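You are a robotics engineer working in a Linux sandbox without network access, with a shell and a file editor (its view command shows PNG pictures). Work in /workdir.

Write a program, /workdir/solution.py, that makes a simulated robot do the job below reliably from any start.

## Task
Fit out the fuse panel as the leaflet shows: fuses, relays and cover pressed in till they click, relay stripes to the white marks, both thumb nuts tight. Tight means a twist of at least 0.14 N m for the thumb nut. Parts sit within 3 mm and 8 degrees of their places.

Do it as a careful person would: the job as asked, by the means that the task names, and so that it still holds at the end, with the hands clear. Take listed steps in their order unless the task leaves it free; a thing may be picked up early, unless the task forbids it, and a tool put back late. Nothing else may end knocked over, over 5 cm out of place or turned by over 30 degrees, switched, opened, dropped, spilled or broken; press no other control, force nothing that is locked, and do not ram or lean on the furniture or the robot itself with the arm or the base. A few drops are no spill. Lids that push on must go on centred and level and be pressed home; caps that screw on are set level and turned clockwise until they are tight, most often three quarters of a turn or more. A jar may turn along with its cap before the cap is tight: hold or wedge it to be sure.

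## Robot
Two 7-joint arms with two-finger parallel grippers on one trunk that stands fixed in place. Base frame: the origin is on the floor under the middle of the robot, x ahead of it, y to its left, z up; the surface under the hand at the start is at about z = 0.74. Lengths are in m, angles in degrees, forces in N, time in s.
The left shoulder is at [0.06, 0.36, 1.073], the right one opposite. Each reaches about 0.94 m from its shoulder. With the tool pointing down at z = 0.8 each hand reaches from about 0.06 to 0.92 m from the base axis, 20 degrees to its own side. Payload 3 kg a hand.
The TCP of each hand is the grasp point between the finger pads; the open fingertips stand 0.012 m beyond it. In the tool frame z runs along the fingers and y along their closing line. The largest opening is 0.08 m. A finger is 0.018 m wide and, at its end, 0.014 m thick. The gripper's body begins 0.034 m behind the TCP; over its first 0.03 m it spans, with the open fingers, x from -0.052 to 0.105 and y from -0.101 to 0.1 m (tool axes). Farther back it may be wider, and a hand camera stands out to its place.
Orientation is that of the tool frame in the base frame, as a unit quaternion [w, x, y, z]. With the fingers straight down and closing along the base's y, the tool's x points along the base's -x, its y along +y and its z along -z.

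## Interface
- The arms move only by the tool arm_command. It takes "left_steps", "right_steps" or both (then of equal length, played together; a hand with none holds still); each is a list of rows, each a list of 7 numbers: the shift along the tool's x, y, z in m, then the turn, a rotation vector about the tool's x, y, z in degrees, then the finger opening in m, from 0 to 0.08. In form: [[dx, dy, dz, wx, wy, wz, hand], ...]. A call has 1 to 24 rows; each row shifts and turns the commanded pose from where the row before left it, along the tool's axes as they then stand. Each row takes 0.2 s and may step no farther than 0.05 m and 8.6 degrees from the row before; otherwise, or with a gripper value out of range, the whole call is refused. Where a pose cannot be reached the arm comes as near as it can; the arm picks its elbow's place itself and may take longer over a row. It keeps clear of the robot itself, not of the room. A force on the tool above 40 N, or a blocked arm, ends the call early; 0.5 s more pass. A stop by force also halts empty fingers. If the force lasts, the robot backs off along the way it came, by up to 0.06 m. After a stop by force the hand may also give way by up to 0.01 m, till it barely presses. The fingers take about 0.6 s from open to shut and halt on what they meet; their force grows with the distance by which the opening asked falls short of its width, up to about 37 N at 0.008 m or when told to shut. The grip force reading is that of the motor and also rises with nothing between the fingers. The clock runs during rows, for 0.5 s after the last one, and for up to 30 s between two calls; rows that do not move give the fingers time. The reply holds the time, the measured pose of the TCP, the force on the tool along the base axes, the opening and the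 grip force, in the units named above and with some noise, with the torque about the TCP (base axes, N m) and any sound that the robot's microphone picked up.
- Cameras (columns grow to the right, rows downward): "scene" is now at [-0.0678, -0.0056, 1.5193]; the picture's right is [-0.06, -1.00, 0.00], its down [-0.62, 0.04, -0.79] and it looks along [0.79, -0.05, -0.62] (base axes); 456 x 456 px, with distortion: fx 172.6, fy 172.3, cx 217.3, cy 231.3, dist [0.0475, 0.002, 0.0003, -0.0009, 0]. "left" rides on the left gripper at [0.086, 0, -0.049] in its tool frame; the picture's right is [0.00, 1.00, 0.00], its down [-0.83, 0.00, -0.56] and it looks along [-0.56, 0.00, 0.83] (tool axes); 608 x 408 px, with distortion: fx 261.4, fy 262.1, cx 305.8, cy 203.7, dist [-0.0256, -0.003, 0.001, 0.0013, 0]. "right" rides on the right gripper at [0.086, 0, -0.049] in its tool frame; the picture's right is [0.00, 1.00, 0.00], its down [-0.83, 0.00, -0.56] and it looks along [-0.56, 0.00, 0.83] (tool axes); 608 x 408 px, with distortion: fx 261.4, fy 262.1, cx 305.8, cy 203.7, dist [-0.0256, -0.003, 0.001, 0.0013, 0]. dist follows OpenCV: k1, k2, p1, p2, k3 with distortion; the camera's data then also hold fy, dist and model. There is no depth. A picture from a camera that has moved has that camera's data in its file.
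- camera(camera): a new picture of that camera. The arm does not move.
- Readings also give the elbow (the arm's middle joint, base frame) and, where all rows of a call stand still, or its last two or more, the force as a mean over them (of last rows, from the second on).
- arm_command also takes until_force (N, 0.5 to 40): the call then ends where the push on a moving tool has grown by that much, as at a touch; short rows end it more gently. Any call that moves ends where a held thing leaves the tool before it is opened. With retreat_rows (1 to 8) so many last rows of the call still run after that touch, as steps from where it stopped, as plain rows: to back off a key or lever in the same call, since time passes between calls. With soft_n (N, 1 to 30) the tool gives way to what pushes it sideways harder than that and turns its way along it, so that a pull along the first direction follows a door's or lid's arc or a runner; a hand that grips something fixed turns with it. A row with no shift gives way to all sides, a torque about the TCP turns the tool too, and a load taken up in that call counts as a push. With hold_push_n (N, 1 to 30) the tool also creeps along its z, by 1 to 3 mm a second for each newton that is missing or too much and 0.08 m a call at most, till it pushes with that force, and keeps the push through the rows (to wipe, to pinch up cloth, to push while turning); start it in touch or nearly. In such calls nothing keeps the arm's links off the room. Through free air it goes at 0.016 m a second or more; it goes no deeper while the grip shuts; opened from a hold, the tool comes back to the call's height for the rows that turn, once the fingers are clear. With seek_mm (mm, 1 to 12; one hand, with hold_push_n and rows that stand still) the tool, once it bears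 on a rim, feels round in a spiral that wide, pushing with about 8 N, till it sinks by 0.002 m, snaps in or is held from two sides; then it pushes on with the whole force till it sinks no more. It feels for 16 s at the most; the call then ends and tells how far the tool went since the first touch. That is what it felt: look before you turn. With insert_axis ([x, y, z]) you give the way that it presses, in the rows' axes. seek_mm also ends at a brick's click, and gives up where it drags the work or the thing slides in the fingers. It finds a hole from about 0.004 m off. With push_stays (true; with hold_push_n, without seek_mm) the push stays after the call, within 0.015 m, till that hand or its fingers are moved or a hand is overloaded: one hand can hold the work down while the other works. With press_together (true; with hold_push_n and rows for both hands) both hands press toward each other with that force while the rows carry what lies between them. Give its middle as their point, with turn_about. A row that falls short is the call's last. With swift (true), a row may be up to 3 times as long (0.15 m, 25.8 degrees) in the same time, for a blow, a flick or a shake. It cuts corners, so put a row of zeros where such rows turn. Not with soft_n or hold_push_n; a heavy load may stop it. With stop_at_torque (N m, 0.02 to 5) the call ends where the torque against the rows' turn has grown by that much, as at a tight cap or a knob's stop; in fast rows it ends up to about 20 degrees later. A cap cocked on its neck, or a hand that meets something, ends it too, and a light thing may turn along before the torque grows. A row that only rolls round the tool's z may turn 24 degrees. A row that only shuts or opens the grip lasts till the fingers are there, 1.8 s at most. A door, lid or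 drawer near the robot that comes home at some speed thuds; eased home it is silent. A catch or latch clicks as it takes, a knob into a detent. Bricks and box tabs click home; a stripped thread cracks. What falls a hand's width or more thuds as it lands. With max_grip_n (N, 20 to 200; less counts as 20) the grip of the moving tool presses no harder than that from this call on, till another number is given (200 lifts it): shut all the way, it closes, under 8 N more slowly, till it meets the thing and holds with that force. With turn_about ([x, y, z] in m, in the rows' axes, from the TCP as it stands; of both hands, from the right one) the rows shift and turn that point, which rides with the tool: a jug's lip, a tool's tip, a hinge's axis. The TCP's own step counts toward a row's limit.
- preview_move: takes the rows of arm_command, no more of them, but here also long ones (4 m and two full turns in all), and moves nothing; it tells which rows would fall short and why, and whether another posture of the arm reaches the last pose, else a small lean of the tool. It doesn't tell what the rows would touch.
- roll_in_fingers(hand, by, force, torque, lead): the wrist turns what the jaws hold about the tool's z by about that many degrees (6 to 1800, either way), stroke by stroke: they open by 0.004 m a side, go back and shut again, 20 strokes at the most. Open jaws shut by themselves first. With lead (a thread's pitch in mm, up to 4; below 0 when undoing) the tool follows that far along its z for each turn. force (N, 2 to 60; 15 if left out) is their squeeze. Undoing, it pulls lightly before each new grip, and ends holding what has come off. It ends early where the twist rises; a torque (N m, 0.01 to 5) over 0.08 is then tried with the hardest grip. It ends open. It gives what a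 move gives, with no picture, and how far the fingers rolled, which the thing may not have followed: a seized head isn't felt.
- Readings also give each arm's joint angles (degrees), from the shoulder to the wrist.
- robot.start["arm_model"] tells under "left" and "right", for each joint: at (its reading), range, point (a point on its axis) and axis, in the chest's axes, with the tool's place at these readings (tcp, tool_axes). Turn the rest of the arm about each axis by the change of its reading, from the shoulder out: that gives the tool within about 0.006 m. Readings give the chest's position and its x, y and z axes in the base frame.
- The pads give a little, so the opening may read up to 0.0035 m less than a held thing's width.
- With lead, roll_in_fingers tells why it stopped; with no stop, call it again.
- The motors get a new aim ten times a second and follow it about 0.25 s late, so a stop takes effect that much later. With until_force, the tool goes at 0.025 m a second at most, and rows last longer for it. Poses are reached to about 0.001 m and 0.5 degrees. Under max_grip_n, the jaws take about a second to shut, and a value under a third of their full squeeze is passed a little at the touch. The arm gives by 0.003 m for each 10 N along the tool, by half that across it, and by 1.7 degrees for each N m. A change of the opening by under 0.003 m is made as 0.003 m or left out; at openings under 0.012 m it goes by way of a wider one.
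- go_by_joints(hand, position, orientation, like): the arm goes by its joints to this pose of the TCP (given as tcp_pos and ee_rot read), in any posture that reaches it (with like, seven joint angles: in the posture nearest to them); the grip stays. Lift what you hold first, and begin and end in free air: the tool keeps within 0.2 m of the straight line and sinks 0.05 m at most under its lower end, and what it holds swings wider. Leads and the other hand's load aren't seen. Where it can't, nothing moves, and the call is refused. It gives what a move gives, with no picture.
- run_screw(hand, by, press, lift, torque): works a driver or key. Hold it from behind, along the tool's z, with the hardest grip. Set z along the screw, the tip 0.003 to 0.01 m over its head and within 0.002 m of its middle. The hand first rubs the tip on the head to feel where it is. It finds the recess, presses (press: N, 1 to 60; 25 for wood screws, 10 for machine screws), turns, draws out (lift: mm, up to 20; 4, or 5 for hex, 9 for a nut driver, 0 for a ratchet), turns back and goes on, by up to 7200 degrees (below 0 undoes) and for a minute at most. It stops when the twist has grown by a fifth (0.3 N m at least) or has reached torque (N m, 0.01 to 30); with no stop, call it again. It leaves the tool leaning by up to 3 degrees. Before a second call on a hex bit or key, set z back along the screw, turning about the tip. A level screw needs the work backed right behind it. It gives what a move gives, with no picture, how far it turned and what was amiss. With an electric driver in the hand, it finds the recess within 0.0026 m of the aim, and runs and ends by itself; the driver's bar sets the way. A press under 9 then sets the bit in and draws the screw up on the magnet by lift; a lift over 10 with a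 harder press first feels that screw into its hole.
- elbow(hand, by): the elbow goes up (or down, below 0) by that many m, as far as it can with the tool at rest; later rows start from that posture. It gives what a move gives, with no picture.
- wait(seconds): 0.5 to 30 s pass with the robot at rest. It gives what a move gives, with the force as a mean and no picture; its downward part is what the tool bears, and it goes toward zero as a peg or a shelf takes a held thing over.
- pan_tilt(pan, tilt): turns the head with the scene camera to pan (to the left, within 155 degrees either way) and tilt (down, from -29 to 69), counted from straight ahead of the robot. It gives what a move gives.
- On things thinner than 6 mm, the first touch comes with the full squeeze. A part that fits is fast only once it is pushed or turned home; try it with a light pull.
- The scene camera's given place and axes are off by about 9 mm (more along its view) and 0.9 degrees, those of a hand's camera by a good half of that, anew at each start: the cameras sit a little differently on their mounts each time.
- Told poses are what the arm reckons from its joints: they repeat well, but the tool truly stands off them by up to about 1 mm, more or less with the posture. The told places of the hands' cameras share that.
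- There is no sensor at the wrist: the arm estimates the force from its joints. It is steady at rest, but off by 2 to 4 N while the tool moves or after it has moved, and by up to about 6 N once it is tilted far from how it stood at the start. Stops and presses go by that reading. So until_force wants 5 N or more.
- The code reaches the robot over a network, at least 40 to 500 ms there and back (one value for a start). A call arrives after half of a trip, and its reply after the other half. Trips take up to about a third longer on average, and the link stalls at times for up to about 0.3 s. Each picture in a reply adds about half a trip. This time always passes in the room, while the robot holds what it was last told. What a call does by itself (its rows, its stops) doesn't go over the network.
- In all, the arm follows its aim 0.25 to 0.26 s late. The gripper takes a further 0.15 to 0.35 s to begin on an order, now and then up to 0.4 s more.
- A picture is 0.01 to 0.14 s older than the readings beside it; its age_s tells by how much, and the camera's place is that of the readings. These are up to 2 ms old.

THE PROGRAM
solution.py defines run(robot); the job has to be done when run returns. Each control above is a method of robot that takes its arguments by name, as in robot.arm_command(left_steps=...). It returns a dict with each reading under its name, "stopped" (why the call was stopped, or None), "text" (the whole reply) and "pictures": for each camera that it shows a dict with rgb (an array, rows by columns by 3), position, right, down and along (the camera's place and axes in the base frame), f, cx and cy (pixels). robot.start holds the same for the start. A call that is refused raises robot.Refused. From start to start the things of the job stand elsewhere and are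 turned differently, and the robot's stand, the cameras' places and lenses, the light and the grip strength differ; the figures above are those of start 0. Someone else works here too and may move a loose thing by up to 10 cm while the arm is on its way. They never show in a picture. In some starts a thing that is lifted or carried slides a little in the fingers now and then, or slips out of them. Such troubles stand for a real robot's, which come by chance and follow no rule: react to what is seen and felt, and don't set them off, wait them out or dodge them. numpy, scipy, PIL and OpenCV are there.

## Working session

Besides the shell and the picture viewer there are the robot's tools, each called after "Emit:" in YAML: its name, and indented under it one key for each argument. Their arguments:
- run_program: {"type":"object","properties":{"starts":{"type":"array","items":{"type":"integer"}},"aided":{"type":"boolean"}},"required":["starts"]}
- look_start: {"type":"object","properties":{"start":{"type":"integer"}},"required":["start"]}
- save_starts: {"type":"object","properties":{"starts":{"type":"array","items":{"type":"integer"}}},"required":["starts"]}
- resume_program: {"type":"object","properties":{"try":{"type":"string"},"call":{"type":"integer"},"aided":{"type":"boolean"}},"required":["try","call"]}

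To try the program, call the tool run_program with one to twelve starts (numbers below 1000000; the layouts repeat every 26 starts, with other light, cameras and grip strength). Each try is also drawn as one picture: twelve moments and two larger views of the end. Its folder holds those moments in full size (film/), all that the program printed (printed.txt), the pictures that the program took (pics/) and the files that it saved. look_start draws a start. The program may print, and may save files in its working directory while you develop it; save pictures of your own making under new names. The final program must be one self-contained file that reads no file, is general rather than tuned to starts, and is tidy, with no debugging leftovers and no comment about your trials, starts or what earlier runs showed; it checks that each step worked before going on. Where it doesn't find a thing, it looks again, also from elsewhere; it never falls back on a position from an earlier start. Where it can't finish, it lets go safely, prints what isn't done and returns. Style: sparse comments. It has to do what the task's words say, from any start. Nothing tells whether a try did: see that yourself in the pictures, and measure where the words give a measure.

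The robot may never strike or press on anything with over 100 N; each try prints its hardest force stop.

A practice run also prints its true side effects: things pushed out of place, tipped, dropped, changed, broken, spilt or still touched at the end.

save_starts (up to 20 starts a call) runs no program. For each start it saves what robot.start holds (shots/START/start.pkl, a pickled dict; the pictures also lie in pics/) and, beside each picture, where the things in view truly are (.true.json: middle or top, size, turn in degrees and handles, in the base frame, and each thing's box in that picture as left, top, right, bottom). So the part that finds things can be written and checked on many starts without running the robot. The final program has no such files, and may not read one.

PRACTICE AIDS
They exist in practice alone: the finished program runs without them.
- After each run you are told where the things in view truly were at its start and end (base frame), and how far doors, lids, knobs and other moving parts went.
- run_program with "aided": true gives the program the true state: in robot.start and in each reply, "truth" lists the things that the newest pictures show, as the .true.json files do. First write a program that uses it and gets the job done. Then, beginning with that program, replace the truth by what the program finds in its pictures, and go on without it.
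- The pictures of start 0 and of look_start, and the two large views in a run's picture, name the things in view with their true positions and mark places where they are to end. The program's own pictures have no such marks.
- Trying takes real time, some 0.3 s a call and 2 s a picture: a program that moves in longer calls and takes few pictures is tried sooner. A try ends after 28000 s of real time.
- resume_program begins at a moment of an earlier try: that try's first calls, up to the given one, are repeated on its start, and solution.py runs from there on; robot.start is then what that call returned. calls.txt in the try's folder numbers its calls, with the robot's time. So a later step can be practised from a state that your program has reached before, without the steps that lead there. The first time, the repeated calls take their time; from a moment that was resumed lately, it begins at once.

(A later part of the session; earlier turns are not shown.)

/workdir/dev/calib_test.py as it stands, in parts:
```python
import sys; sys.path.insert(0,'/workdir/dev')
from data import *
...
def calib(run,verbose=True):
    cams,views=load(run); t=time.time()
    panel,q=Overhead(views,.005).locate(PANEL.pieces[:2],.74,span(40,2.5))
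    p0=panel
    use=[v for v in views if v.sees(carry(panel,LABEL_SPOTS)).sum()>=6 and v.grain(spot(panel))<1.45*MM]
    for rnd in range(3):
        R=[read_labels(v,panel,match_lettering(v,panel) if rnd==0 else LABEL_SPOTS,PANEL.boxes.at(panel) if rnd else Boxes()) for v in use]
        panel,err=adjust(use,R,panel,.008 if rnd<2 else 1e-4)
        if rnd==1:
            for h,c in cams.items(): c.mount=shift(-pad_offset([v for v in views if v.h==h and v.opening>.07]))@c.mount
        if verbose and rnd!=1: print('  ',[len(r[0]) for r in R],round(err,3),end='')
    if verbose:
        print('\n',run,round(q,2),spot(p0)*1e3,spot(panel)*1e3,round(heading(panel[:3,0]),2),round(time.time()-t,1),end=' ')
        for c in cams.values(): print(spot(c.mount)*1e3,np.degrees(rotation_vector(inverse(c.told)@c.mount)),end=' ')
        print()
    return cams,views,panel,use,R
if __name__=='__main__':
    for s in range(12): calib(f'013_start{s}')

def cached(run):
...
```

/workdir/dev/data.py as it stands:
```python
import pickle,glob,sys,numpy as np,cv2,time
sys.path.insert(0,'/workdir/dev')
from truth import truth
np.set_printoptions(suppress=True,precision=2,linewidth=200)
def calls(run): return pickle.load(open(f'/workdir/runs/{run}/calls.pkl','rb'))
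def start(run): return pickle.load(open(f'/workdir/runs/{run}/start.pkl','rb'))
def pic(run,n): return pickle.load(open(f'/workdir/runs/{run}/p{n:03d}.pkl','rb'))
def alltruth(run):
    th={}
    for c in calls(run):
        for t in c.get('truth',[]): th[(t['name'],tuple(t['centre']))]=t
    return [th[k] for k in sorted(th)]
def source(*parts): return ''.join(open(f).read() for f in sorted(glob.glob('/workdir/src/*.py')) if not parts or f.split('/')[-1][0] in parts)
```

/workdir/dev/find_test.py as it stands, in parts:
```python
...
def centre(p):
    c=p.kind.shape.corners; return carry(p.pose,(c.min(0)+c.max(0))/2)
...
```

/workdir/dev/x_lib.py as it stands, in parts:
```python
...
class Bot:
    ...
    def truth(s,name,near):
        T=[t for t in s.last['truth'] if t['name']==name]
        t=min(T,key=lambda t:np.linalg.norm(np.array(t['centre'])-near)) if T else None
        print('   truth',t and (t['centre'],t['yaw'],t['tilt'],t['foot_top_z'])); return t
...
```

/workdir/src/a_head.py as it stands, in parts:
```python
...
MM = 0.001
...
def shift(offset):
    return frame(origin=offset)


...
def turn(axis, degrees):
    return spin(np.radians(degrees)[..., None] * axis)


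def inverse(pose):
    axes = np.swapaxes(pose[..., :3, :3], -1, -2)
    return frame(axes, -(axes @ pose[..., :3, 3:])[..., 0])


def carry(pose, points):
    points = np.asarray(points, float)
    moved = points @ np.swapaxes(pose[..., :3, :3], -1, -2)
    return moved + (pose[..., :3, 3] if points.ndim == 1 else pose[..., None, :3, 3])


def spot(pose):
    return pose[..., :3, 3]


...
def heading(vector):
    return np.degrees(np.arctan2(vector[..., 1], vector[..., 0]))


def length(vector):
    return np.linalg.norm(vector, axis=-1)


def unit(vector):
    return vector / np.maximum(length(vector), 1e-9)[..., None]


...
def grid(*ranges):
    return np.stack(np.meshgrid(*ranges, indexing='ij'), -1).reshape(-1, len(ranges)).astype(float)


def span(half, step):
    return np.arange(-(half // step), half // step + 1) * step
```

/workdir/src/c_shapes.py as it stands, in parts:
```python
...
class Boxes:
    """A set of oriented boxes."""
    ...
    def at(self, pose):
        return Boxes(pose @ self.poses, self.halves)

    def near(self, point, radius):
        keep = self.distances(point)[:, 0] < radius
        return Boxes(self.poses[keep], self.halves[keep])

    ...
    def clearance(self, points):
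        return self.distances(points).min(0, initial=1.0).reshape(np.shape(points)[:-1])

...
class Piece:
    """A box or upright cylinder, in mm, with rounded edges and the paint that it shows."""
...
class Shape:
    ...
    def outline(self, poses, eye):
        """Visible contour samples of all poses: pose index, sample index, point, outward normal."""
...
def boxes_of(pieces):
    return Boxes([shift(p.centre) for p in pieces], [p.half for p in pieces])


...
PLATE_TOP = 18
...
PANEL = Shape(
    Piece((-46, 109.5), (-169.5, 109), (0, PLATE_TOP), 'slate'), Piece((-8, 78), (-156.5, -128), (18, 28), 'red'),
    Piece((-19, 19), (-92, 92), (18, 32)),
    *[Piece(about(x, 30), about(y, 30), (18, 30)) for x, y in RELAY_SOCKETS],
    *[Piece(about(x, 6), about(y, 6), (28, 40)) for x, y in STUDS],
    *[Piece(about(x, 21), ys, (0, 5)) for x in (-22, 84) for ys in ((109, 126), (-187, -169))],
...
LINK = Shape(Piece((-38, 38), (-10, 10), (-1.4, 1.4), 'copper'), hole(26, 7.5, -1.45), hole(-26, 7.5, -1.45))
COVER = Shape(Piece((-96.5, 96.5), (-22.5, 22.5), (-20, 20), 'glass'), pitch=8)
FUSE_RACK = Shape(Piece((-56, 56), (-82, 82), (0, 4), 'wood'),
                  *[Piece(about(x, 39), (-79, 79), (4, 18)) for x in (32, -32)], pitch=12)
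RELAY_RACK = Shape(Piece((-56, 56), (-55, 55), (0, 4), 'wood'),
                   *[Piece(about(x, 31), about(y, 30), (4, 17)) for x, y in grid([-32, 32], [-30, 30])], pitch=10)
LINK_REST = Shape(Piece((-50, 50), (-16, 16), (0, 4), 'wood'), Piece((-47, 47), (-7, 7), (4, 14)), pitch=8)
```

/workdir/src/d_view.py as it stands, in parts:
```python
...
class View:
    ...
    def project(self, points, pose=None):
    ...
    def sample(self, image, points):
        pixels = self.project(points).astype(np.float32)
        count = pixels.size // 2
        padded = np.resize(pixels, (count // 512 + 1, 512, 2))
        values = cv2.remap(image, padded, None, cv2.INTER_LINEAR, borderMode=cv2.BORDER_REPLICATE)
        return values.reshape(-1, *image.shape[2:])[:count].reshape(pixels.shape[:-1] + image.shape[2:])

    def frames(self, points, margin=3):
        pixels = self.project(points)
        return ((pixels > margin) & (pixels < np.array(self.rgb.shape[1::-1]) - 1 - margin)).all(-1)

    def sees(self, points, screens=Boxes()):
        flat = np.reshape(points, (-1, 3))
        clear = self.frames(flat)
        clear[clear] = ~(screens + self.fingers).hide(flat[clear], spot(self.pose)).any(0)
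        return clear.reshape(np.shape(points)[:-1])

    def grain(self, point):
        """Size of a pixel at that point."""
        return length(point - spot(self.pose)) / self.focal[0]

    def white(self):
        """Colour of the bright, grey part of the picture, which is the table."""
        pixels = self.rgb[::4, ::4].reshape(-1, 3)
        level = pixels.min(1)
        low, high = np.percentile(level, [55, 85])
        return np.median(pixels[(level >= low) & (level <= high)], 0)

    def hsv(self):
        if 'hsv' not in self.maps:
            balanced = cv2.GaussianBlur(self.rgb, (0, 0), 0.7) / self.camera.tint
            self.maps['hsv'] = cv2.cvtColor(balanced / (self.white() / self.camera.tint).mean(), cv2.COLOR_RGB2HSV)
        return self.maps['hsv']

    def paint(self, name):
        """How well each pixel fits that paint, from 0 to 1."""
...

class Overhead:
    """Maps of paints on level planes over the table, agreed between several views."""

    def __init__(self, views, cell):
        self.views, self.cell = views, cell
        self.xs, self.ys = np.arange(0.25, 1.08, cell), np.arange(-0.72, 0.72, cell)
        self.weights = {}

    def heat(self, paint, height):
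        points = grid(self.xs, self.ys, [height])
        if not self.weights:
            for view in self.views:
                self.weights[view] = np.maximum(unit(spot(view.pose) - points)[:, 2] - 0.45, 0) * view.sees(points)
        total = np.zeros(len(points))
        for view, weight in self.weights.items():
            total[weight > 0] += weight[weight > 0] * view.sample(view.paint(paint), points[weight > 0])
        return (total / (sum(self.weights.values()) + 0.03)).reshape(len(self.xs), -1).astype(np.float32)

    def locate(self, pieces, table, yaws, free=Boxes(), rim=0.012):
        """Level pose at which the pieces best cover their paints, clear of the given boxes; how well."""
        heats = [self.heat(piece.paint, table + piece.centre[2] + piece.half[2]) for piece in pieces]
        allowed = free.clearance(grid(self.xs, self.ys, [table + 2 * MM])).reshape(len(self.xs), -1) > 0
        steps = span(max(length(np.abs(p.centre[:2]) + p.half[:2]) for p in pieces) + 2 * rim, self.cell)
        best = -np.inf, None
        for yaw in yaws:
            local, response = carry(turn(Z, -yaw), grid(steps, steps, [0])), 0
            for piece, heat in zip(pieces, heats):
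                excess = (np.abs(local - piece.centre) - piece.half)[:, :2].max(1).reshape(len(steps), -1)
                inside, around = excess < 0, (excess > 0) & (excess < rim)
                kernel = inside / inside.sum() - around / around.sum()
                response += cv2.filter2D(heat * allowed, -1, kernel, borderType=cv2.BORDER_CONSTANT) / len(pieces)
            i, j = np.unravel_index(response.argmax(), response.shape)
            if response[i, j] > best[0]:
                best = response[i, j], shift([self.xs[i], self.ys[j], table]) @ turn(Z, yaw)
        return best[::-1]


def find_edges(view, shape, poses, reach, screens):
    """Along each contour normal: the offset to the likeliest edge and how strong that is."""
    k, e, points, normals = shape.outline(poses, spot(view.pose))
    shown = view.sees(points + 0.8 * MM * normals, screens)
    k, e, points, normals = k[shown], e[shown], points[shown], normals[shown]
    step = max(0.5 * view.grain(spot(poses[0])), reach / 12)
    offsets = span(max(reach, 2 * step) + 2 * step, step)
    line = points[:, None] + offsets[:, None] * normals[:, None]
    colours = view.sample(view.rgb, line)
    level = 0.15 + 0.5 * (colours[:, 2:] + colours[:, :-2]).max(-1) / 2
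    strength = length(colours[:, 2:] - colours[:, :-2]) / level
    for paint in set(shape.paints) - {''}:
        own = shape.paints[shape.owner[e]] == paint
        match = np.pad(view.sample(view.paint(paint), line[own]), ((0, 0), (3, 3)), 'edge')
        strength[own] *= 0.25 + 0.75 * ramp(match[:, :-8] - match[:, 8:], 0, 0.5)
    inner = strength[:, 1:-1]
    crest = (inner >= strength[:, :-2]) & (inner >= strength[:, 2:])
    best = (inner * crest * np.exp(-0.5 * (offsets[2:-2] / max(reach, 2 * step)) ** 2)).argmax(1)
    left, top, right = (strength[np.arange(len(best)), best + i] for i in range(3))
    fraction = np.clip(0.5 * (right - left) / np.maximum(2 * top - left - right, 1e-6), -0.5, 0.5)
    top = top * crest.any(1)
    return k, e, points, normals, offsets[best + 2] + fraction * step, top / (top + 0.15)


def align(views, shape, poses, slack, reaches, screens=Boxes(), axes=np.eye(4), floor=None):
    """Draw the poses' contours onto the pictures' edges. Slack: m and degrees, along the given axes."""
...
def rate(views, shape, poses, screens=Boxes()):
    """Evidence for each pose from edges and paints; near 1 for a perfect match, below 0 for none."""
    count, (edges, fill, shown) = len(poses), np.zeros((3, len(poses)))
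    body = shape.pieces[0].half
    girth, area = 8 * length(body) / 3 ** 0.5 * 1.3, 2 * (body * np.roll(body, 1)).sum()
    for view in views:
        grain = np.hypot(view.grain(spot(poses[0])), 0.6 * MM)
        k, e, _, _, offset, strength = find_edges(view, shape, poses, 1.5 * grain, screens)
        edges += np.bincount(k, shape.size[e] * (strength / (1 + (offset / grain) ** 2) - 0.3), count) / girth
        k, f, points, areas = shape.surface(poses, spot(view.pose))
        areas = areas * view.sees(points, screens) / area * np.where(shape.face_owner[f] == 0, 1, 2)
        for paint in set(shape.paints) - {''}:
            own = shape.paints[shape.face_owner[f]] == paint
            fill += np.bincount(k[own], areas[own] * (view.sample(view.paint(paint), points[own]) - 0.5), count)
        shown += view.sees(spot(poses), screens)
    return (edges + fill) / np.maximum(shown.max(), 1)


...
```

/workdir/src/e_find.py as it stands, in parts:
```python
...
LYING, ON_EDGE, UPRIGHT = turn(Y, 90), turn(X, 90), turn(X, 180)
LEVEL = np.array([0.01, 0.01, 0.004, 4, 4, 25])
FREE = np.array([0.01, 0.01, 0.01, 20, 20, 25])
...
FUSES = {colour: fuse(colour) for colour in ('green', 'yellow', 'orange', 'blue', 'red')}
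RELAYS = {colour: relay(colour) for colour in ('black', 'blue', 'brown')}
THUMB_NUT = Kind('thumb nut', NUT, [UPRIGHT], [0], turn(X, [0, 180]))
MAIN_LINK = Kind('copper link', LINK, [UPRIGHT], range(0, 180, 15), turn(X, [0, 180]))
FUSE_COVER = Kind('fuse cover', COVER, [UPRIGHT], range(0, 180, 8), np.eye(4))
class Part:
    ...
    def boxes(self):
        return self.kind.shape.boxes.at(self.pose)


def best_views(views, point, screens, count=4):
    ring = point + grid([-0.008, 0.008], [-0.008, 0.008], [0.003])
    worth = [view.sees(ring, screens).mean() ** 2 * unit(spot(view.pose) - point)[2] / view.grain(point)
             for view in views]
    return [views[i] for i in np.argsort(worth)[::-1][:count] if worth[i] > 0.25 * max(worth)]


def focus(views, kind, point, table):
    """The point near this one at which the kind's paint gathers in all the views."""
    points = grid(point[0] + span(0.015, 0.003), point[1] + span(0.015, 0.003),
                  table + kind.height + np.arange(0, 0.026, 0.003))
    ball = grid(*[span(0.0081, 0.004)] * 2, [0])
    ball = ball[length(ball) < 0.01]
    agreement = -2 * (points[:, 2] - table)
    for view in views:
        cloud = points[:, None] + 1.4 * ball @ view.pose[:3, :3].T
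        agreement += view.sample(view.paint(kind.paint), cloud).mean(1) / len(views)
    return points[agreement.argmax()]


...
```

View /workdir/tmp/m.png

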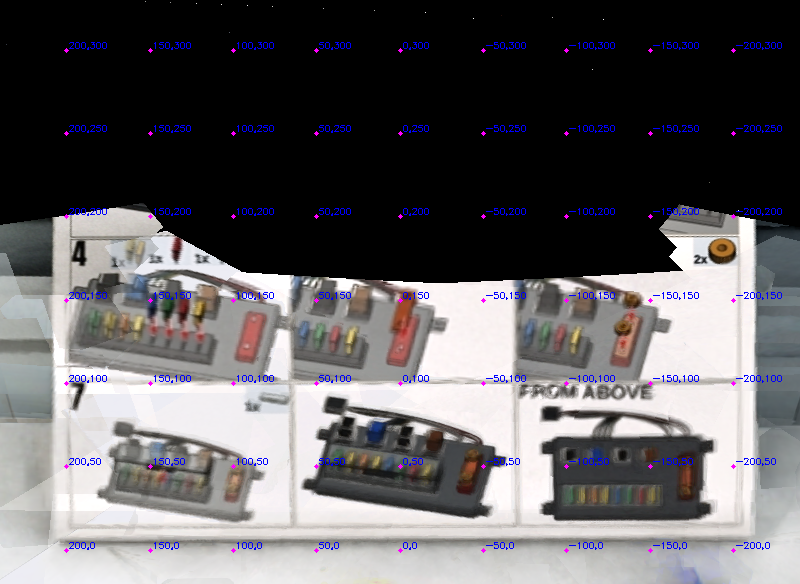

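View /workdir/tmp/m2.png

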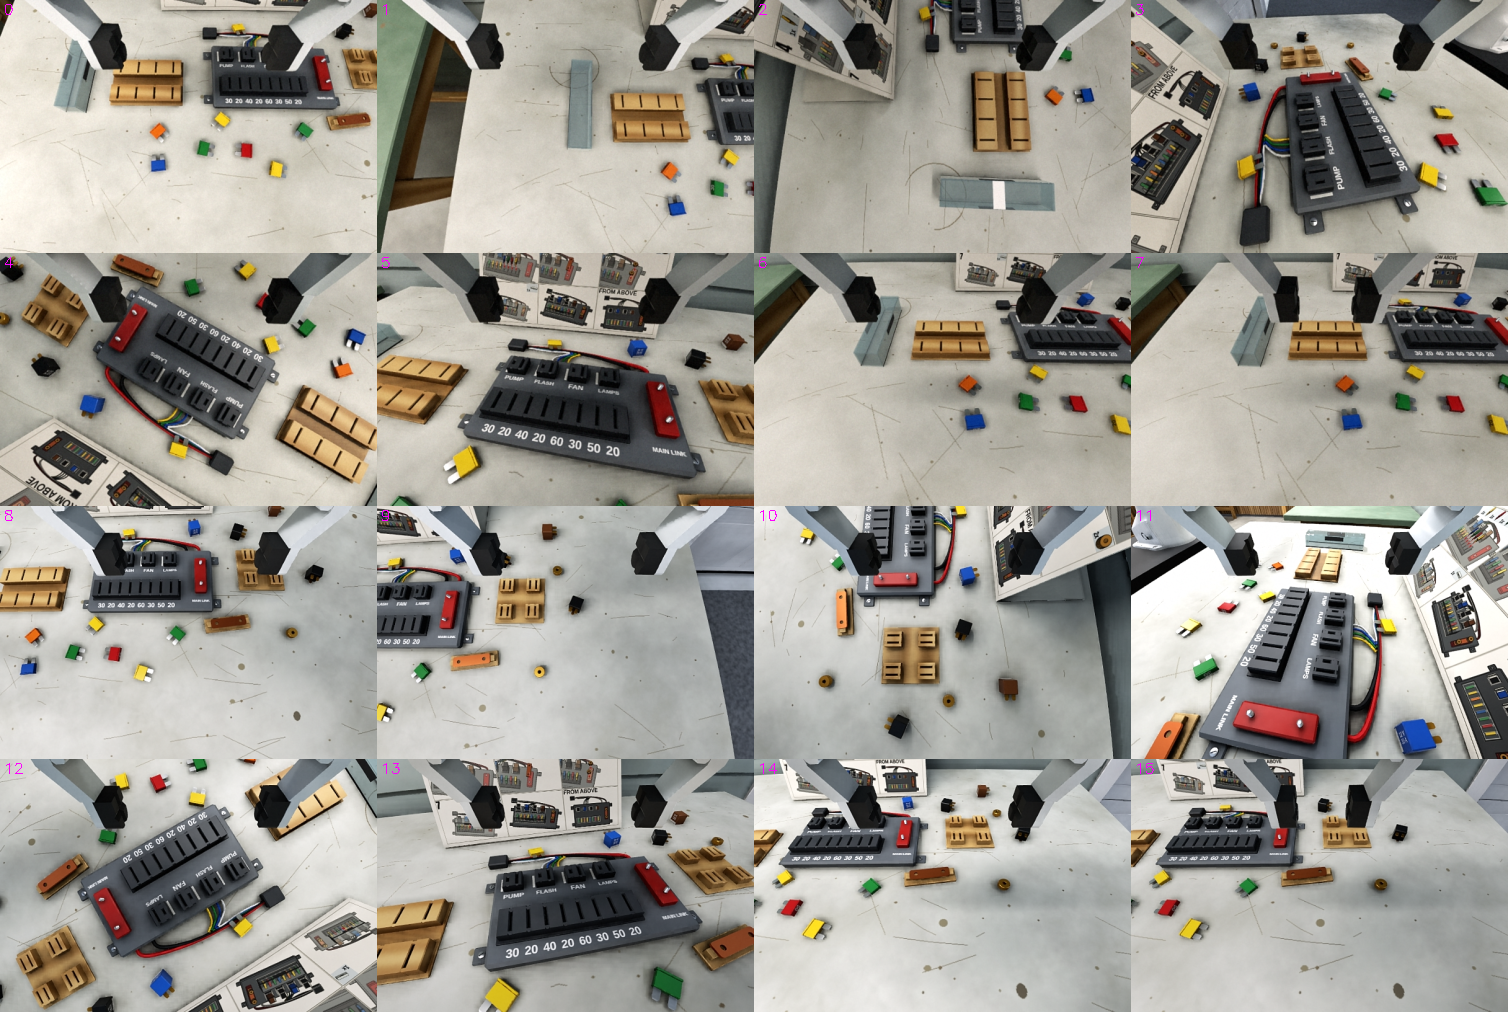

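```bash
cd /workdir && python3 - <<'E'
import re
p='src/d_view.py'; s=open(p).read()
s=s.replace('''        k, e, _, _, offset, strength = find_edges(view, shape, poses, 1.5 * grain, screens)
        edges += np.bincount(k, shape.size[e] * (strength / (1 + (offset / grain) ** 2) - 0.3), count) / girth
''','''        k, e, points, normals, offset, strength = find_edges(view, shape, poses, 1.5 * grain, screens)
        spill = view.sample(view.paint(shape.paints[0]), points + 3 * grain * normals) * (shape.owner[e] == 0)
        edges += np.bincount(k, shape.size[e] * (strength / (1 + (offset / grain) ** 2) - 0.3 - spill / 2), count) / girth
''')
old=s[s.index('class Overhead'):s.index('def find_edges')]
new='''class Overhead:
    """Maps of paints on level planes over the table, agreed between several views."""

    def __init__(self, views, table, cell=0.003, centre=(0.66, 0.0), half=(0.42, 0.72)):
        self.table, self.cell = table, cell
        self.xs, self.ys = centre[0] + span(half[0], cell), centre[1] + span(half[1], cell)
        points = self.points(0.01)
        self.weights = {view: np.maximum(unit(spot(view.pose) - points)[..., 2] - 0.45, 0) * view.sees(points)
                        for view in views}

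    def points(self, height):
        return grid(self.xs, self.ys, [self.table + height]).reshape(len(self.xs), -1, 3)

    def heat(self, paint, height):
        points = self.points(height)
        total = np.zeros(points.shape[:2])
        for view, weight in self.weights.items():
            total[weight > 0] += weight[weight > 0] * view.sample(view.paint(paint), points[weight > 0])
        return (total / (sum(self.weights.values()) + 0.03)).astype(np.float32)

    def locate(self, pieces, height, yaws, taken=Boxes(), rim=0.012):
        """Level pose at which the pieces best cover their paints, clear of the given boxes; how well."""
        allowed = taken.clearance(self.points(2 * MM)) > 0
        heats = [allowed * self.heat(piece.paint, height + piece.centre[2] + piece.half[2]) for piece in pieces]
        steps = span(max(length(np.abs(p.centre[:2]) + p.half[:2]) for p in pieces) + 2 * rim, self.cell)
        best = -np.inf, None
        for yaw in yaws:
            local, response = carry(turn(Z, -yaw), grid(steps, steps, [0])), 0
            for piece, heat in zip(pieces, heats):
                excess = (np.abs(local - piece.centre) - piece.half)[:, :2].max(1).reshape(len(steps), -1)
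                inside, around = excess < 0, (excess > 0) & (excess < rim)
                kernel = inside / inside.sum() - around / around.sum()
                response += cv2.filter2D(heat, -1, kernel, borderType=cv2.BORDER_CONSTANT) / len(pieces)
            i, j = np.unravel_index(response.argmax(), response.shape)
            if response[i, j] > best[0]:
                best = response[i, j], shift([self.xs[i], self.ys[j], self.table + height]) @ turn(Z, yaw)
        return best[::-1]

    def blobs(self, paint, height, taken):
        """Places where a patch of the paint stands out, the clearest first."""
        heat, points = self.heat(paint, height), self.points(height)
        inner, outer = (cv2.GaussianBlur(heat, (0, 0), size / self.cell) for size in (0.006, 0.02))
        response = inner - outer
        peaks = (response == cv2.dilate(response, np.ones((7, 7)))) & (response > 0.1)
        points = points[peaks][np.argsort(-response[peaks])]
        return points[taken.clearance(points) > 0]


'''
s=s.replace(old,new)
s=s.replace('''        padded = np.resize(pixels, (count // 512 + 1, 512, 2))
''','''        padded = np.zeros((count // 512 + 1, 512, 2), np.float32)
        padded.ravel()[:2 * count] = pixels.ravel()
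''')
open(p,'w').write(s)
p='dev/calib_test.py'; s=open(p).read()
s=s.replace("Overhead(views,.005).locate(PANEL.pieces[:2],.74,span(40,2.5))","Overhead(views,.74,.005).locate(PANEL.pieces[:2],0,span(40,2.5))")
open(p,'w').write(s)
E
cat > tmp/t.py <<'E'
import sys; sys.path.insert(0,'/workdir/dev')
from calib_test import *
SLOPE=turn(Y,31)
def find_leaflet(views,panel):
    inks=np.vstack([grid([0],np.arange(-40,50,15),[35,55]),grid([0],np.arange(-178,-90,14),[25,45,65])])
    blanks=np.vstack([grid([0],[-62,-78,72],[25,45,65]),grid([0],np.arange(-180,50,20),[9]),grid([0],[-198],[25,45,65]),grid([0],[-175,-160,-45,-30],[86])])
    points=carry(SLOPE,np.vstack([inks,blanks])*MM); weights=np.r_[np.full(len(inks),1/len(inks)),np.full(len(blanks),-1/len(blanks))]
    best=panel@shift([.24,0,0])
    for dx,dy,step,yaws in((.12,.3,.006,[0]),(.012,.012,.002,span(4,1))):
        g=grid(span(dx,step),span(dy,step),yaws)
        poses=best@shift(g*[1,1,0])@turn(Z,g[:,2]); P=carry(poses,points); tot=0;n=0
        for v in views:
            seen=v.frames(P); val=v.sample(cv2.GaussianBlur(1-np.minimum(v.hsv()[...,2],1),(0,0),1.5),P)
            tot=tot+val*seen; n=n+seen
        sc=(tot/np.maximum(n,1)*(n>0)+.3*(n==0))@weights; best=poses[sc.argmax()]
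    return best,sc.max()
ims=[]
for s in range(12):
    views,panel=cached(f'013_start{s}'); t=time.time()
    views=[v for v in views if v.n%8<6]
    L,q=find_leaflet(views,panel); print(s,spot(L)*1e3,round(heading(L[:3,0]),1),round(q,2),spot(panel)*1e3,round(time.time()-t,1))
    ys=np.arange(.24,-.24,-.0012); zs=np.arange(.18,-.02,-.0012)
    P=carry(L@SLOPE,grid([0],ys,zs)).reshape(len(ys),len(zs),3).transpose(1,0,2); S=[]
    for v in views:
        g=v.sample(v.rgb,P)/v.white(); g[~v.sees(P)]=np.nan; S.append(g)
    im=(np.nan_to_num(np.nanmedian(S,0))*220).clip(0,255).astype('u1')[...,::-1].copy()
    cv2.rectangle(im,(25,0),(375,150),(255,0,255)); ims.append(im)
cv2.imwrite('tmp/m.png',np.vstack([np.hstack(ims[i:i+3]) for i in range(0,12,3)]))
E
python3 tmp/t.py 2>/dev/null
```

```text
0 [863.93   5.21 739.24] -0.1 0.56 [629.88 -24.37 739.24] 0.5
1 [885.82 -23.9  739.7 ] -3.9 0.58 [679.67  75.79 739.7 ] 0.4
2 [847.66 -37.13 739.95] 2.9 0.56 [629.81  25.39 739.95] 0.4
3 [827.21 -69.2  740.12] -3.1 0.53 [629.33  25.05 740.12] 0.4
4 [ 873.59 -135.55  739.72] -4.2 0.52 [629.83 -74.56 739.72] 0.4
5 [872.49  15.01 739.89] -4.1 0.53 [630.5   25.26 739.89] 0.4
6 [841.15  33.45 739.21] -4.1 0.56 [629.2   75.68 739.21] 0.4
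7 [865.92   7.2  739.86] -3.1 0.55 [629.95  25.65 739.86] 0.4
8 [861.82 -60.78 740.2 ] -1.6 0.51 [629.57 -24.38 740.2 ] 0.4
9 [855.4   45.84 740.23] -2.9 0.54 [629.34  75.36 740.23] 0.4
10 [911.38 -32.36 739.95] -1.0 0.54 [679.41  25.74 739.95] 0.4
11 [845.07 -46.53 740.22] -4.0 0.44 [629.13  75.59 740.22] 0.4
```

View /workdir/tmp/m.png

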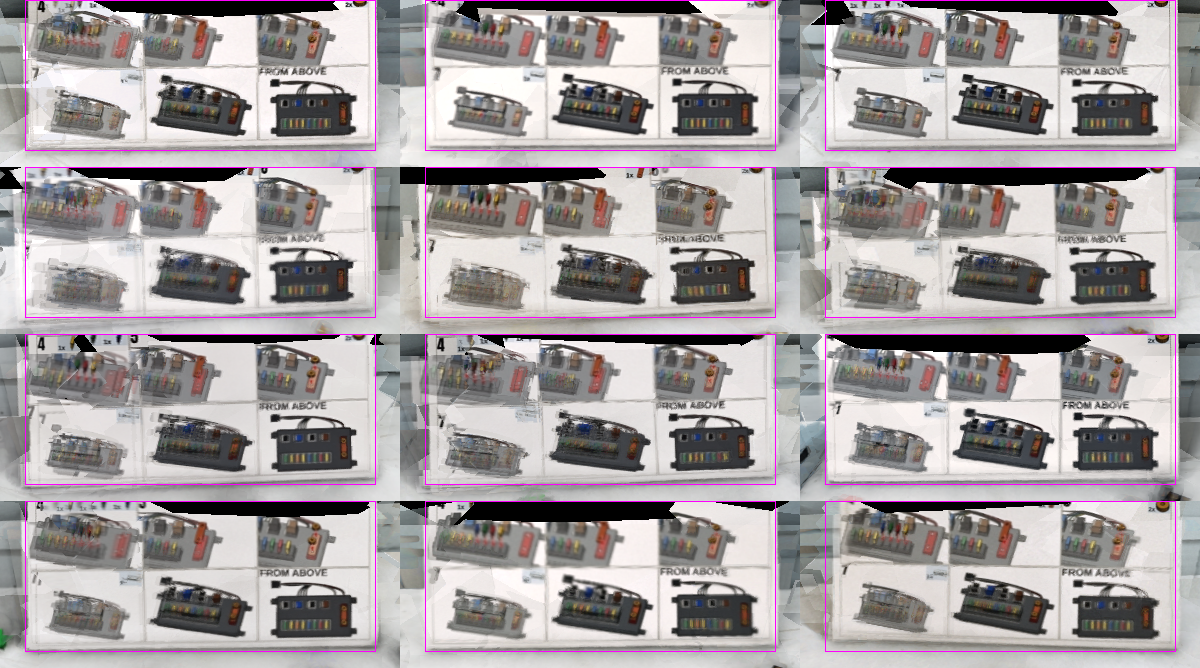

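```bash
cd /workdir && python3 - <<'E'
p='src/c_shapes.py'; s=open(p).read()
s+='''SLOPE = turn(Y, 31)
LEAFLET = boxes_of([Piece((-4, 30), (-215, 215), (-20, 315))]).at(SLOPE) + boxes_of(
    [Piece((x, 198), (-215, 215), (0, z)) for x, z in ((0, 8), (60, 100), (120, 200))])
'''
open(p,'w').write(s)
p='src/e_find.py'; s=open(p).read()
s=s[:s.index('def focus')]
s+='''def focus(views, kind, point, floor):
    """The point near this one at which the kind's paint gathers in all the views."""
    points = grid(point[0] + span(0.015, 0.003), point[1] + span(0.015, 0.003),
                  floor + kind.height + np.arange(0, 0.031, 0.003))
    ball = grid(*[span(0.0081, 0.004)] * 2, [0])
    ball = ball[length(ball) < 0.01]
    agreement = -2 * (points[:, 2] - floor)
    for view in views:
        cloud = points[:, None] + 1.4 * ball @ view.pose[:3, :3].T
        agreement += view.sample(view.paint(kind.paint), cloud).mean(1) / len(views)
    return points[agreement.argmax()]


def identify(views, kind, guess, floor, screens):
    """The part of this kind that best explains the views near the guessed pose."""
    screens = screens.near(spot(guess), 0.12)
    views = best_views(views, spot(guess), screens)
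    if not views:
        return Part(kind, guess, -1)
    if kind.family in ('link', 'cover'):
        poses = shift(grid([-4, 0, 4], [-4, 0, 4], [0]) * MM) @ guess
    else:
        poses = np.vstack([shift(focus(views, kind, spot(guess), floor)) @ kind.rests, guess[None]])
    poses = align(views, kind.body, poses, LEVEL, np.array([6, 5, 4]) * MM, screens, floor=floor)
    poses = poses[np.argsort(-rate(views, kind.body, poses, screens))[:6]]
    poses = np.vstack([align(views, kind.body, poses, slack, np.array([4, 3, 2, 1.5]) * MM, screens, floor=floor)
                       for slack in (LEVEL, FREE)])
    poses = poses[rate(views, kind.body, poses, screens).argmax()] @ kind.twins
    poses = poses[np.argsort(-rate(views, kind.shape, poses, screens))[:5]]
    poses = align(views, kind.shape, poses, FREE, np.array([3, 2, 1.5, 1]) * MM, screens, floor=floor)
    merits = rate(views, kind.shape, poses, screens)
    return Part(kind, poses[merits.argmax()], merits.max())


def find_leaflet(views, panel):
    """By its two dark drawings, then by where its print lies still between the views."""
    dark = grid([0], np.r_[-178:-90:14, -40:50:15], [30, 45, 60])
    blank = np.vstack([grid([0], [-198, -78, -62, 72], [25, 45, 65]), grid([0], np.r_[-180:50:20], [9])])
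    poses = panel @ shift(grid(0.25 + span(0.12, 0.006), span(0.3, 0.006), [0]))
    contrast = 0
    for spots, sign in ((dark, -1), (blank, 1)):
        points = carry(poses @ SLOPE, spots * MM)
        seen = np.array([view.frames(points) for view in views])
        light = np.array([view.sample(view.hsv(), points)[..., 2] for view in views])
        contrast += sign * (((light * seen).sum(0) + 0.07) / (seen.sum(0) + 0.1)).mean(1)
    steps = grid(span(0.016, 0.002), [0], span(6, 1))
    poses = poses[contrast.argmax()] @ shift(steps * X) @ turn(Z, steps[:, 2])
    points = carry(poses @ SLOPE, grid([0], np.r_[-195:195:5], np.r_[15:150:6]) * MM)
    prints = np.array([view.sample(view.rgb[..., 1] - cv2.blur(view.rgb[..., 1], (15, 15)), points)
                       * view.frames(points) for view in views])
    return poses[((prints.sum(0) ** 2).sum(1) / (prints ** 2).sum((0, 2))).argmax()]


class Bench:
    """What is known of the things on the table."""

    SURE = 0.5

    def __init__(self, panel):
        self.panel, self.table = panel, panel[2, 3]
        self.stands, self.leaflet = Boxes(), Boxes()
        self.loose, self.fitted = [], []

    def fixtures(self):
        return sum((part.boxes for part in self.fitted), PANEL.boxes.at(self.panel) + self.stands + self.leaflet)

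    def obstacles(self, without=None):
        return sum((part.boxes for part in self.loose if part is not without), self.fixtures())

    def floor(self, point):
        """Height of the table, or of the panel's plate if the point is well over that."""
        plate = PANEL.pieces[0]
        over = (np.abs(carry(inverse(self.panel), point) - plate.centre) < plate.half - 0.004)[:2].all()
        return self.table + over * PLATE_TOP * MM

    def identify(self, views, kind, guess):
        fixtures = self.fixtures()
        part = identify(views, kind, guess, self.floor(spot(guess)), fixtures)
        if fixtures.clearance(spot(part.pose)) < -2 * MM or spot(part.pose)[2] > self.table + 0.07:
            part.merit = -1
        return part

    def find_stands(self, views):
        overhead, self.stands = Overhead(views, self.table), Boxes()
        self.leaflet = LEAFLET.at(find_leaflet(views, self.panel))
        for shape in (FUSE_RACK, RELAY_RACK, LINK_REST):
            pose, _ = overhead.locate(shape.pieces[:1], 0, range(-90, 90, 5), self.fixtures())
            pose = align(best_views(views, spot(pose) + 0.02 * Z, Boxes()), shape, pose,
                         [0.01, 0.01, 1e-4, 0.01, 0.01, 5], np.array([6, 4, 2, 2]) * MM)[0]
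            self.stands += shape.boxes.at(pose)

    def search(self, views, overhead, kind, count):
        """Parts of this kind, the surest first."""
        fixtures = self.fixtures()
        if kind is FUSE_COVER:
            guesses = [overhead.locate(COVER.pieces, 0.005, range(-90, 90, 5), fixtures)[0] @ shift(0.015 * Z)]
        elif kind is MAIN_LINK:
            guesses = [overhead.locate(LINK.pieces[:1], height, range(-90, 90, 8), rim=0.007)[0]
                       for height in (0.0155, 0.0015, 0.031)]
        else:
            guesses = [shift(point) for height in (max(kind.height, 0.008), 0.035)
                       for point in overhead.blobs(kind.paint, height, fixtures)[:count + 3]]
        parts = []
        for guess in guesses:
            if all(length((spot(guess) - spot(part.pose))[:2]) > 0.02 for part in parts if part.merit > 0.7):
                parts.append(self.identify(views, kind, guess @ UPRIGHT))
        return parts

    def take_stock(self, views, wanted):
        """Find the wanted parts afresh; where two are seen in one place, the surer one counts."""
        overhead = Overhead(views, self.table)
        found = [part for kind in dict.fromkeys(wanted) for part in self.search(views, overhead, kind, wanted.count(kind))]
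        self.loose = []
        for part in sorted(found, key=lambda part: -part.merit):
            if part.merit > 0.25 and all(other.boxes.clearance(spot(part.pose)) > 3 * MM for other in self.loose):
                if part.merit > self.SURE or len(self.of_kind(part.kind)) < wanted.count(part.kind):
                    self.loose.append(part)

    def of_kind(self, kind):
        return [part for part in self.loose if part.kind is kind]
'''
open(p,'w').write(s)
E
cat > dev/find_test.py <<'E'
from calib_test import *
exec(source('e'))
WANT=[RELAYS[c] for c in('black','blue','black','brown')]+[FUSES[c] for c in 'green yellow orange yellow blue green red yellow'.split()]+[MAIN_LINK,THUMB_NUT,THUMB_NUT,FUSE_COVER]
def centre(p):
    c=p.kind.shape.corners; return carry(p.pose,(c.min(0)+c.max(0))/2)
def draw(v,items,scale=2,crop=None):
    im=cv2.resize((v.rgb*255).astype('u1')[...,::-1],None,fx=scale,fy=scale,interpolation=cv2.INTER_CUBIC)
    for sh,P in items:
        k,e,p,n=sh.outline(P[None],spot(v.pose)); p=p[v.frames(p)]
        for u in (v.project(p)+.5)*scale-.5: cv2.circle(im,tuple(np.round(u).astype(int)),1,(255,0,255),-1)
    if crop is not None:
        c,half=crop; u=(v.project(c)+.5)*scale; h=half/v.grain(c)*scale
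        im=cv2.resize(cv2.getRectSubPix(im,(int(2*h),int(2*h)),tuple(map(float,u))),(200,200))
    return im[::-1,::-1].copy()
def stock(s,run='013'):
    views,panel=cached(f'{run}_start{s}'); views=[v for v in views if v.n%8<6]
    b=Bench(panel); b.find_stands(views); b.take_stock(views,WANT); return b,views
if __name__=='__main__':
  for s in map(int,sys.argv[1:]):
    t=time.time(); T=truth(s); b,views=stock(s); row=[]; used=set(); lo=9
    for p in b.loose:
        c=[t for t in T if t['name']==p.kind.name]
        tt=min(c,key=lambda t:length(t['centre']-centre(p))) if c else None; d=length(tt['centre']-centre(p))*1e3 if c else 999
        if d<15: used.add(id(tt))
        if d>3 or p.merit<.6: row.append(f"{p.kind.name} {p.merit:.2f} d{d:.1f} {np.round(centre(p)*1e3)}")
    row+=[f"MISSED {t['name']} {t['centre']}" for t in T if id(t) not in used]
    L=b.leaflet.poses[1]
    print(s,len(b.loose),len(T),f'{time.time()-t:.0f}s','leaf',np.round(carry(L,[0,0,0])[:2]*1e3),round(heading(L[:3,0]),1),' | '.join(row))
E
(python3 dev/find_test.py 0 1 2 3 4 5 > tmp/a.txt 2>&1 &  python3 dev/find_test.py 6 7 8 9 10 11 > tmp/b.txt 2>&1; wait); cat tmp/a.txt tmp/b.txt
```

```text
0 17 16 15s leaf [961.   7.] 0.9 red fuse 2.06 d245.6 [ 643. -169.  764.] | yellow fuse 1.12 d14.3 [808.  15. 745.] | fuse cover 0.53 d2.4 [669. 389. 758.]
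1 19 16 18s leaf [985. -33.] -3.9 red fuse 1.17 d12.5 [754. 221. 746.] | yellow fuse 1.16 d12.8 [595. 460. 745.] | blue fuse 1.00 d391.6 [ 472. -318.  760.] | red fuse 0.60 d278.2 [692. -62. 766.] | black relay 0.50 d590.0 [733. 647. 775.]
2 18 16 15s leaf [946. -28.] 3.9 red fuse 2.44 d292.9 [ 685. -124.  765.] | red fuse 0.67 d286.6 [ 672. -125.  772.] | fuse cover 0.60 d8.6 [940. 329. 762.] | thumb nut 0.56 d0.9 [470. -62. 747.] | thumb nut 0.47 d0.9 [ 435. -308.  747.]
3 17 16 16s leaf [920. -71.] -0.1 yellow fuse 1.21 d12.7 [498. 198. 744.] | blue fuse 0.86 d116.8 [528. -67. 762.] | fuse cover 0.58 d0.9 [810. 295. 760.] | black relay 0.48 d2.9 [758. -24. 755.] | thumb nut 0.42 d1.7 [ 496. -257.  748.]
4 17 16 15s leaf [ 965. -138.] -1.2 red fuse 2.22 d545.7 [ 670. -223.  766.] | yellow fuse 1.20 d13.1 [843. -43. 745.] | blue fuse 1.06 d252.5 [ 646. -412.  763.] | fuse cover 0.60 d3.3 [758. 201. 759.] | thumb nut 0.42 d1.0 [ 642. -267.  747.] | MISSED blue relay [0.648, -0.411, 0.756]
5 16 16 16s leaf [963.  11.] -1.1 blue fuse 1.15 d12.2 [765.  93. 749.] | blue relay 0.86 d3.1 [822. -96. 754.]
6 18 16 16s leaf [932.  32.] -1.1 red fuse 1.16 d402.4 [771.  79. 741.] | yellow fuse 1.07 d12.8 [732. 259. 744.] | blue fuse 1.01 d764.5 [ 518. -256.  762.]
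7 17 16 17s leaf [959.   7.] -0.1 blue fuse 1.05 d437.1 [ 856. -266.  761.] | orange fuse 1.02 d4.7 [656. 172. 751.] | fuse cover 0.51 d2.6 [932. 302. 760.]
8 18 16 14s leaf [959. -66.] -0.6 orange fuse 2.03 d206.2 [ 567. -288.  751.] | blue fuse 0.97 d139.7 [ 493. -165.  760.] | red fuse 0.60 d310.8 [ 664. -158.  775.] | fuse cover 0.59 d2.6 [872. 198. 759.] | MISSED copper link [0.577, -0.283, 0.755]
9 16 16 16s leaf [952.  43.] -1.9 orange fuse 0.96 d12.5 [502. 473. 745.] | thumb nut 0.52 d1.5 [ 485. -196.  747.] | thumb nut 0.37 d1.4 [ 381. -179.  747.]
10 19 16 17s leaf [1010.  -34.] -0.0 red fuse 2.90 d324.6 [ 686. -124.  768.] | red fuse 2.63 d314.9 [ 718. -123.  767.] | red fuse 2.10 d299.1 [ 737. -111.  767.] | fuse cover 0.55 d0.9 [795. 319. 760.]
11 17 16 15s leaf [960.  71.] -6.0 yellow fuse 1.26 d11.6 [830. 337. 748.] | yellow fuse 1.18 d11.9 [854. 229. 746.] | thumb nut 0.61 d276.8 [1039. -191.  759.]
```

```bash
cd /workdir && python3 - <<'E'
p='src/d_view.py'; s=open(p).read()
s=s.replace("count, (edges, fill, shown) = len(poses), np.zeros((3, len(poses)))","count, (edges, fill) = len(poses), np.zeros((2, len(poses)))")
s=s.replace('''        shown += view.sees(spot(poses), screens)
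    return (edges + fill) / np.maximum(shown.max(), 1)''','''    return (edges + fill) / len(views)''')
open(p,'w').write(s)
p='src/e_find.py'; s=open(p).read()
old=s[s.index("    dark = grid([0], np.r_[-178"):s.index("    points = carry(poses @ SLOPE, grid([0], np.r_[-195")]
new='''    patches = [grid([0], np.r_[-178:-90:20], [30, 45, 60]), grid([0], np.r_[-35:50:20], [30, 45, 60]),
               np.vstack([grid([0], [-198, -78, -62, 72], [25, 45, 65]), grid([0], np.r_[-180:50:40], [9])])]
    poses = panel @ shift(grid(0.23 + span(0.1, 0.007), span(0.3, 0.007), [0]))
    levels = []
    for patch in patches:
        points = carry(poses @ SLOPE, patch * MM)
        seen = np.array([view.frames(points) for view in views])
        light = np.array([view.sample(view.hsv(), points)[..., 2] for view in views])
        levels.append((((light * seen).sum(0) + 0.07) / (seen.sum(0) + 0.1)).mean(1))
    steps = grid(span(0.018, 0.002), [0], span(8, 1))
    poses = poses[(levels[2] - np.maximum(*levels[:2])).argmax()] @ shift(steps * X) @ turn(Z, steps[:, 2])
'''
s=s.replace(old,new)
open(p,'w').write(s)
E
sed -i 's/if d>3 or p.merit<.6:/if d>3 and not 11<d<15 or p.merit<.6:/' dev/find_test.py
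(python3 dev/find_test.py 0 1 2 3 4 5 > tmp/a.txt 2>&1 &  python3 dev/find_test.py 6 7 8 9 10 11 > tmp/b.txt 2>&1; wait); cat tmp/a.txt tmp/b.txt
cat > tmp/t.py <<'E'
import sys; sys.path.insert(0,'/workdir/dev')
from find_test import *
rows=[]
for s,name,i in [(2,'thumb nut',0),(9,'thumb nut',0),(4,'thumb nut',1),(3,'black relay',1),(4,'blue relay',0),(2,'fuse cover',0),(8,'copper link',0)]:
    views,panel=cached(f'013_start{s}'); views=[v for v in views if v.n%8<6]; b=Bench(panel); b.find_stands(views)
    kind=[k for k in WANT if k.name==name][0]; ts=[t for t in truth(s) if t['name']==name]; t=ts[min(i,len(ts)-1)]
    G=shift(t['centre'])@turn(Z,t['yaw']+(90 if 'link' in name else 0))@UPRIGHT
    p=b.identify(views,kind,G); print(s,name,t['centre'],t['yaw'],t['tilt'],round(p.merit,2),centre(p)*1e3,p.pose[:3,2])
    vs=best_views(views,spot(p.pose),b.fixtures()); r=[]
    for v in (vs*4)[:4]:
        h=1.3*length(kind.shape.pieces[0].half)+.008
        r+=[draw(v,[],4,(spot(p.pose),h)),draw(v,[(kind.shape,p.pose)],4,(spot(p.pose),h))]
    rows.append(np.hstack(r))
cv2.imwrite('tmp/m.png',cv2.resize(np.vstack(rows),None,fx=.8,fy=.8,interpolation=cv2.INTER_AREA))
E
python3 tmp/t.py
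```

```text
0 17 16 16s leaf [960.   6.] 1.9 fuse cover 0.53 d2.4 [669. 389. 758.] | red fuse 0.51 d245.6 [ 643. -169.  764.]
1 18 16 17s leaf [984. -36.] -3.9 blue fuse 1.00 d391.6 [ 472. -318.  760.] | black relay 0.50 d590.0 [733. 647. 775.]
2 18 16 16s leaf [945. -31.] 3.9 red fuse 0.67 d286.6 [ 672. -125.  772.] | red fuse 0.61 d292.9 [ 685. -124.  765.] | fuse cover 0.60 d8.6 [940. 329. 762.] | thumb nut 0.56 d0.9 [470. -62. 747.] | thumb nut 0.47 d0.9 [ 435. -308.  747.]
3 17 16 15s leaf [919. -73.] -0.1 blue fuse 0.86 d116.8 [528. -67. 762.] | fuse cover 0.58 d0.9 [810. 295. 760.] | black relay 0.48 d2.9 [758. -24. 755.] | thumb nut 0.42 d1.7 [ 496. -257.  748.]
4 17 16 13s leaf [ 964. -141.] -1.2 blue fuse 1.06 d252.5 [ 646. -412.  763.] | fuse cover 0.60 d3.3 [758. 201. 759.] | red fuse 0.56 d545.7 [ 670. -223.  766.] | thumb nut 0.42 d1.0 [ 642. -267.  747.] | MISSED blue relay [0.648, -0.411, 0.756]
5 16 16 17s leaf [964.  16.] -1.1 blue relay 0.86 d3.1 [822. -96. 754.]
6 17 16 16s leaf [933.  32.] -1.1 blue fuse 1.01 d764.5 [ 518. -256.  762.]
7 17 16 15s leaf [959.   4.] -0.1 blue fuse 1.05 d437.1 [ 856. -266.  761.] | orange fuse 1.02 d4.7 [656. 172. 751.] | fuse cover 0.52 d2.6 [932. 302. 760.]
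8 18 16 15s leaf [959. -66.] -0.6 blue fuse 0.97 d139.7 [ 493. -165.  760.] | red fuse 0.60 d310.8 [ 664. -158.  775.] | fuse cover 0.59 d2.6 [872. 198. 759.]
9 16 16 15s leaf [951.  38.] -1.9 thumb nut 0.52 d1.5 [ 485. -196.  747.] | thumb nut 0.37 d1.4 [ 381. -179.  747.]
10 19 16 17s leaf [1009.  -37.] -0.0 red fuse 0.73 d324.6 [ 686. -124.  768.] | red fuse 0.66 d314.9 [ 718. -123.  767.] | fuse cover 0.55 d0.9 [795. 319. 760.] | red fuse 0.52 d299.1 [ 737. -111.  767.]
11 16 16 17s leaf [947. -61.] -6.0 
2 thumb nut [0.436, -0.309, 0.746] 34.0 0 0.48 [ 435.46 -308.29  746.59] [-0.04 -0.01 -1.  ]
9 thumb nut [0.382, -0.179, 0.746] -31.0 0 0.37 [ 381.12 -178.93  747.09] [-0.04  0.01 -1.  ]
4 thumb nut [0.813, -0.311, 0.746] -39.0 0 0.75 [ 812.87 -312.01  747.09] [ 0.02 -0.06 -1.  ]
3 black relay [0.758, -0.022, 0.753] -13.0 90 0.47 [758.89 -24.02 755.31] [-0.11 -0.99 -0.  ]
4 blue relay [0.648, -0.411, 0.756] -149.0 100 0.91 [ 648.06 -410.73  756.72] [0.84 0.52 0.19]
2 fuse cover [0.932, 0.332, 0.76] 163.0 0 0.62 [931.14 331.79 761.56] [ 0.02  0.07 -1.  ]
8 copper link [0.577, -0.283, 0.755] -29.0 0 0.93 [ 576.63 -282.79  755.22] [-0.06  0.02  1.  ]
```

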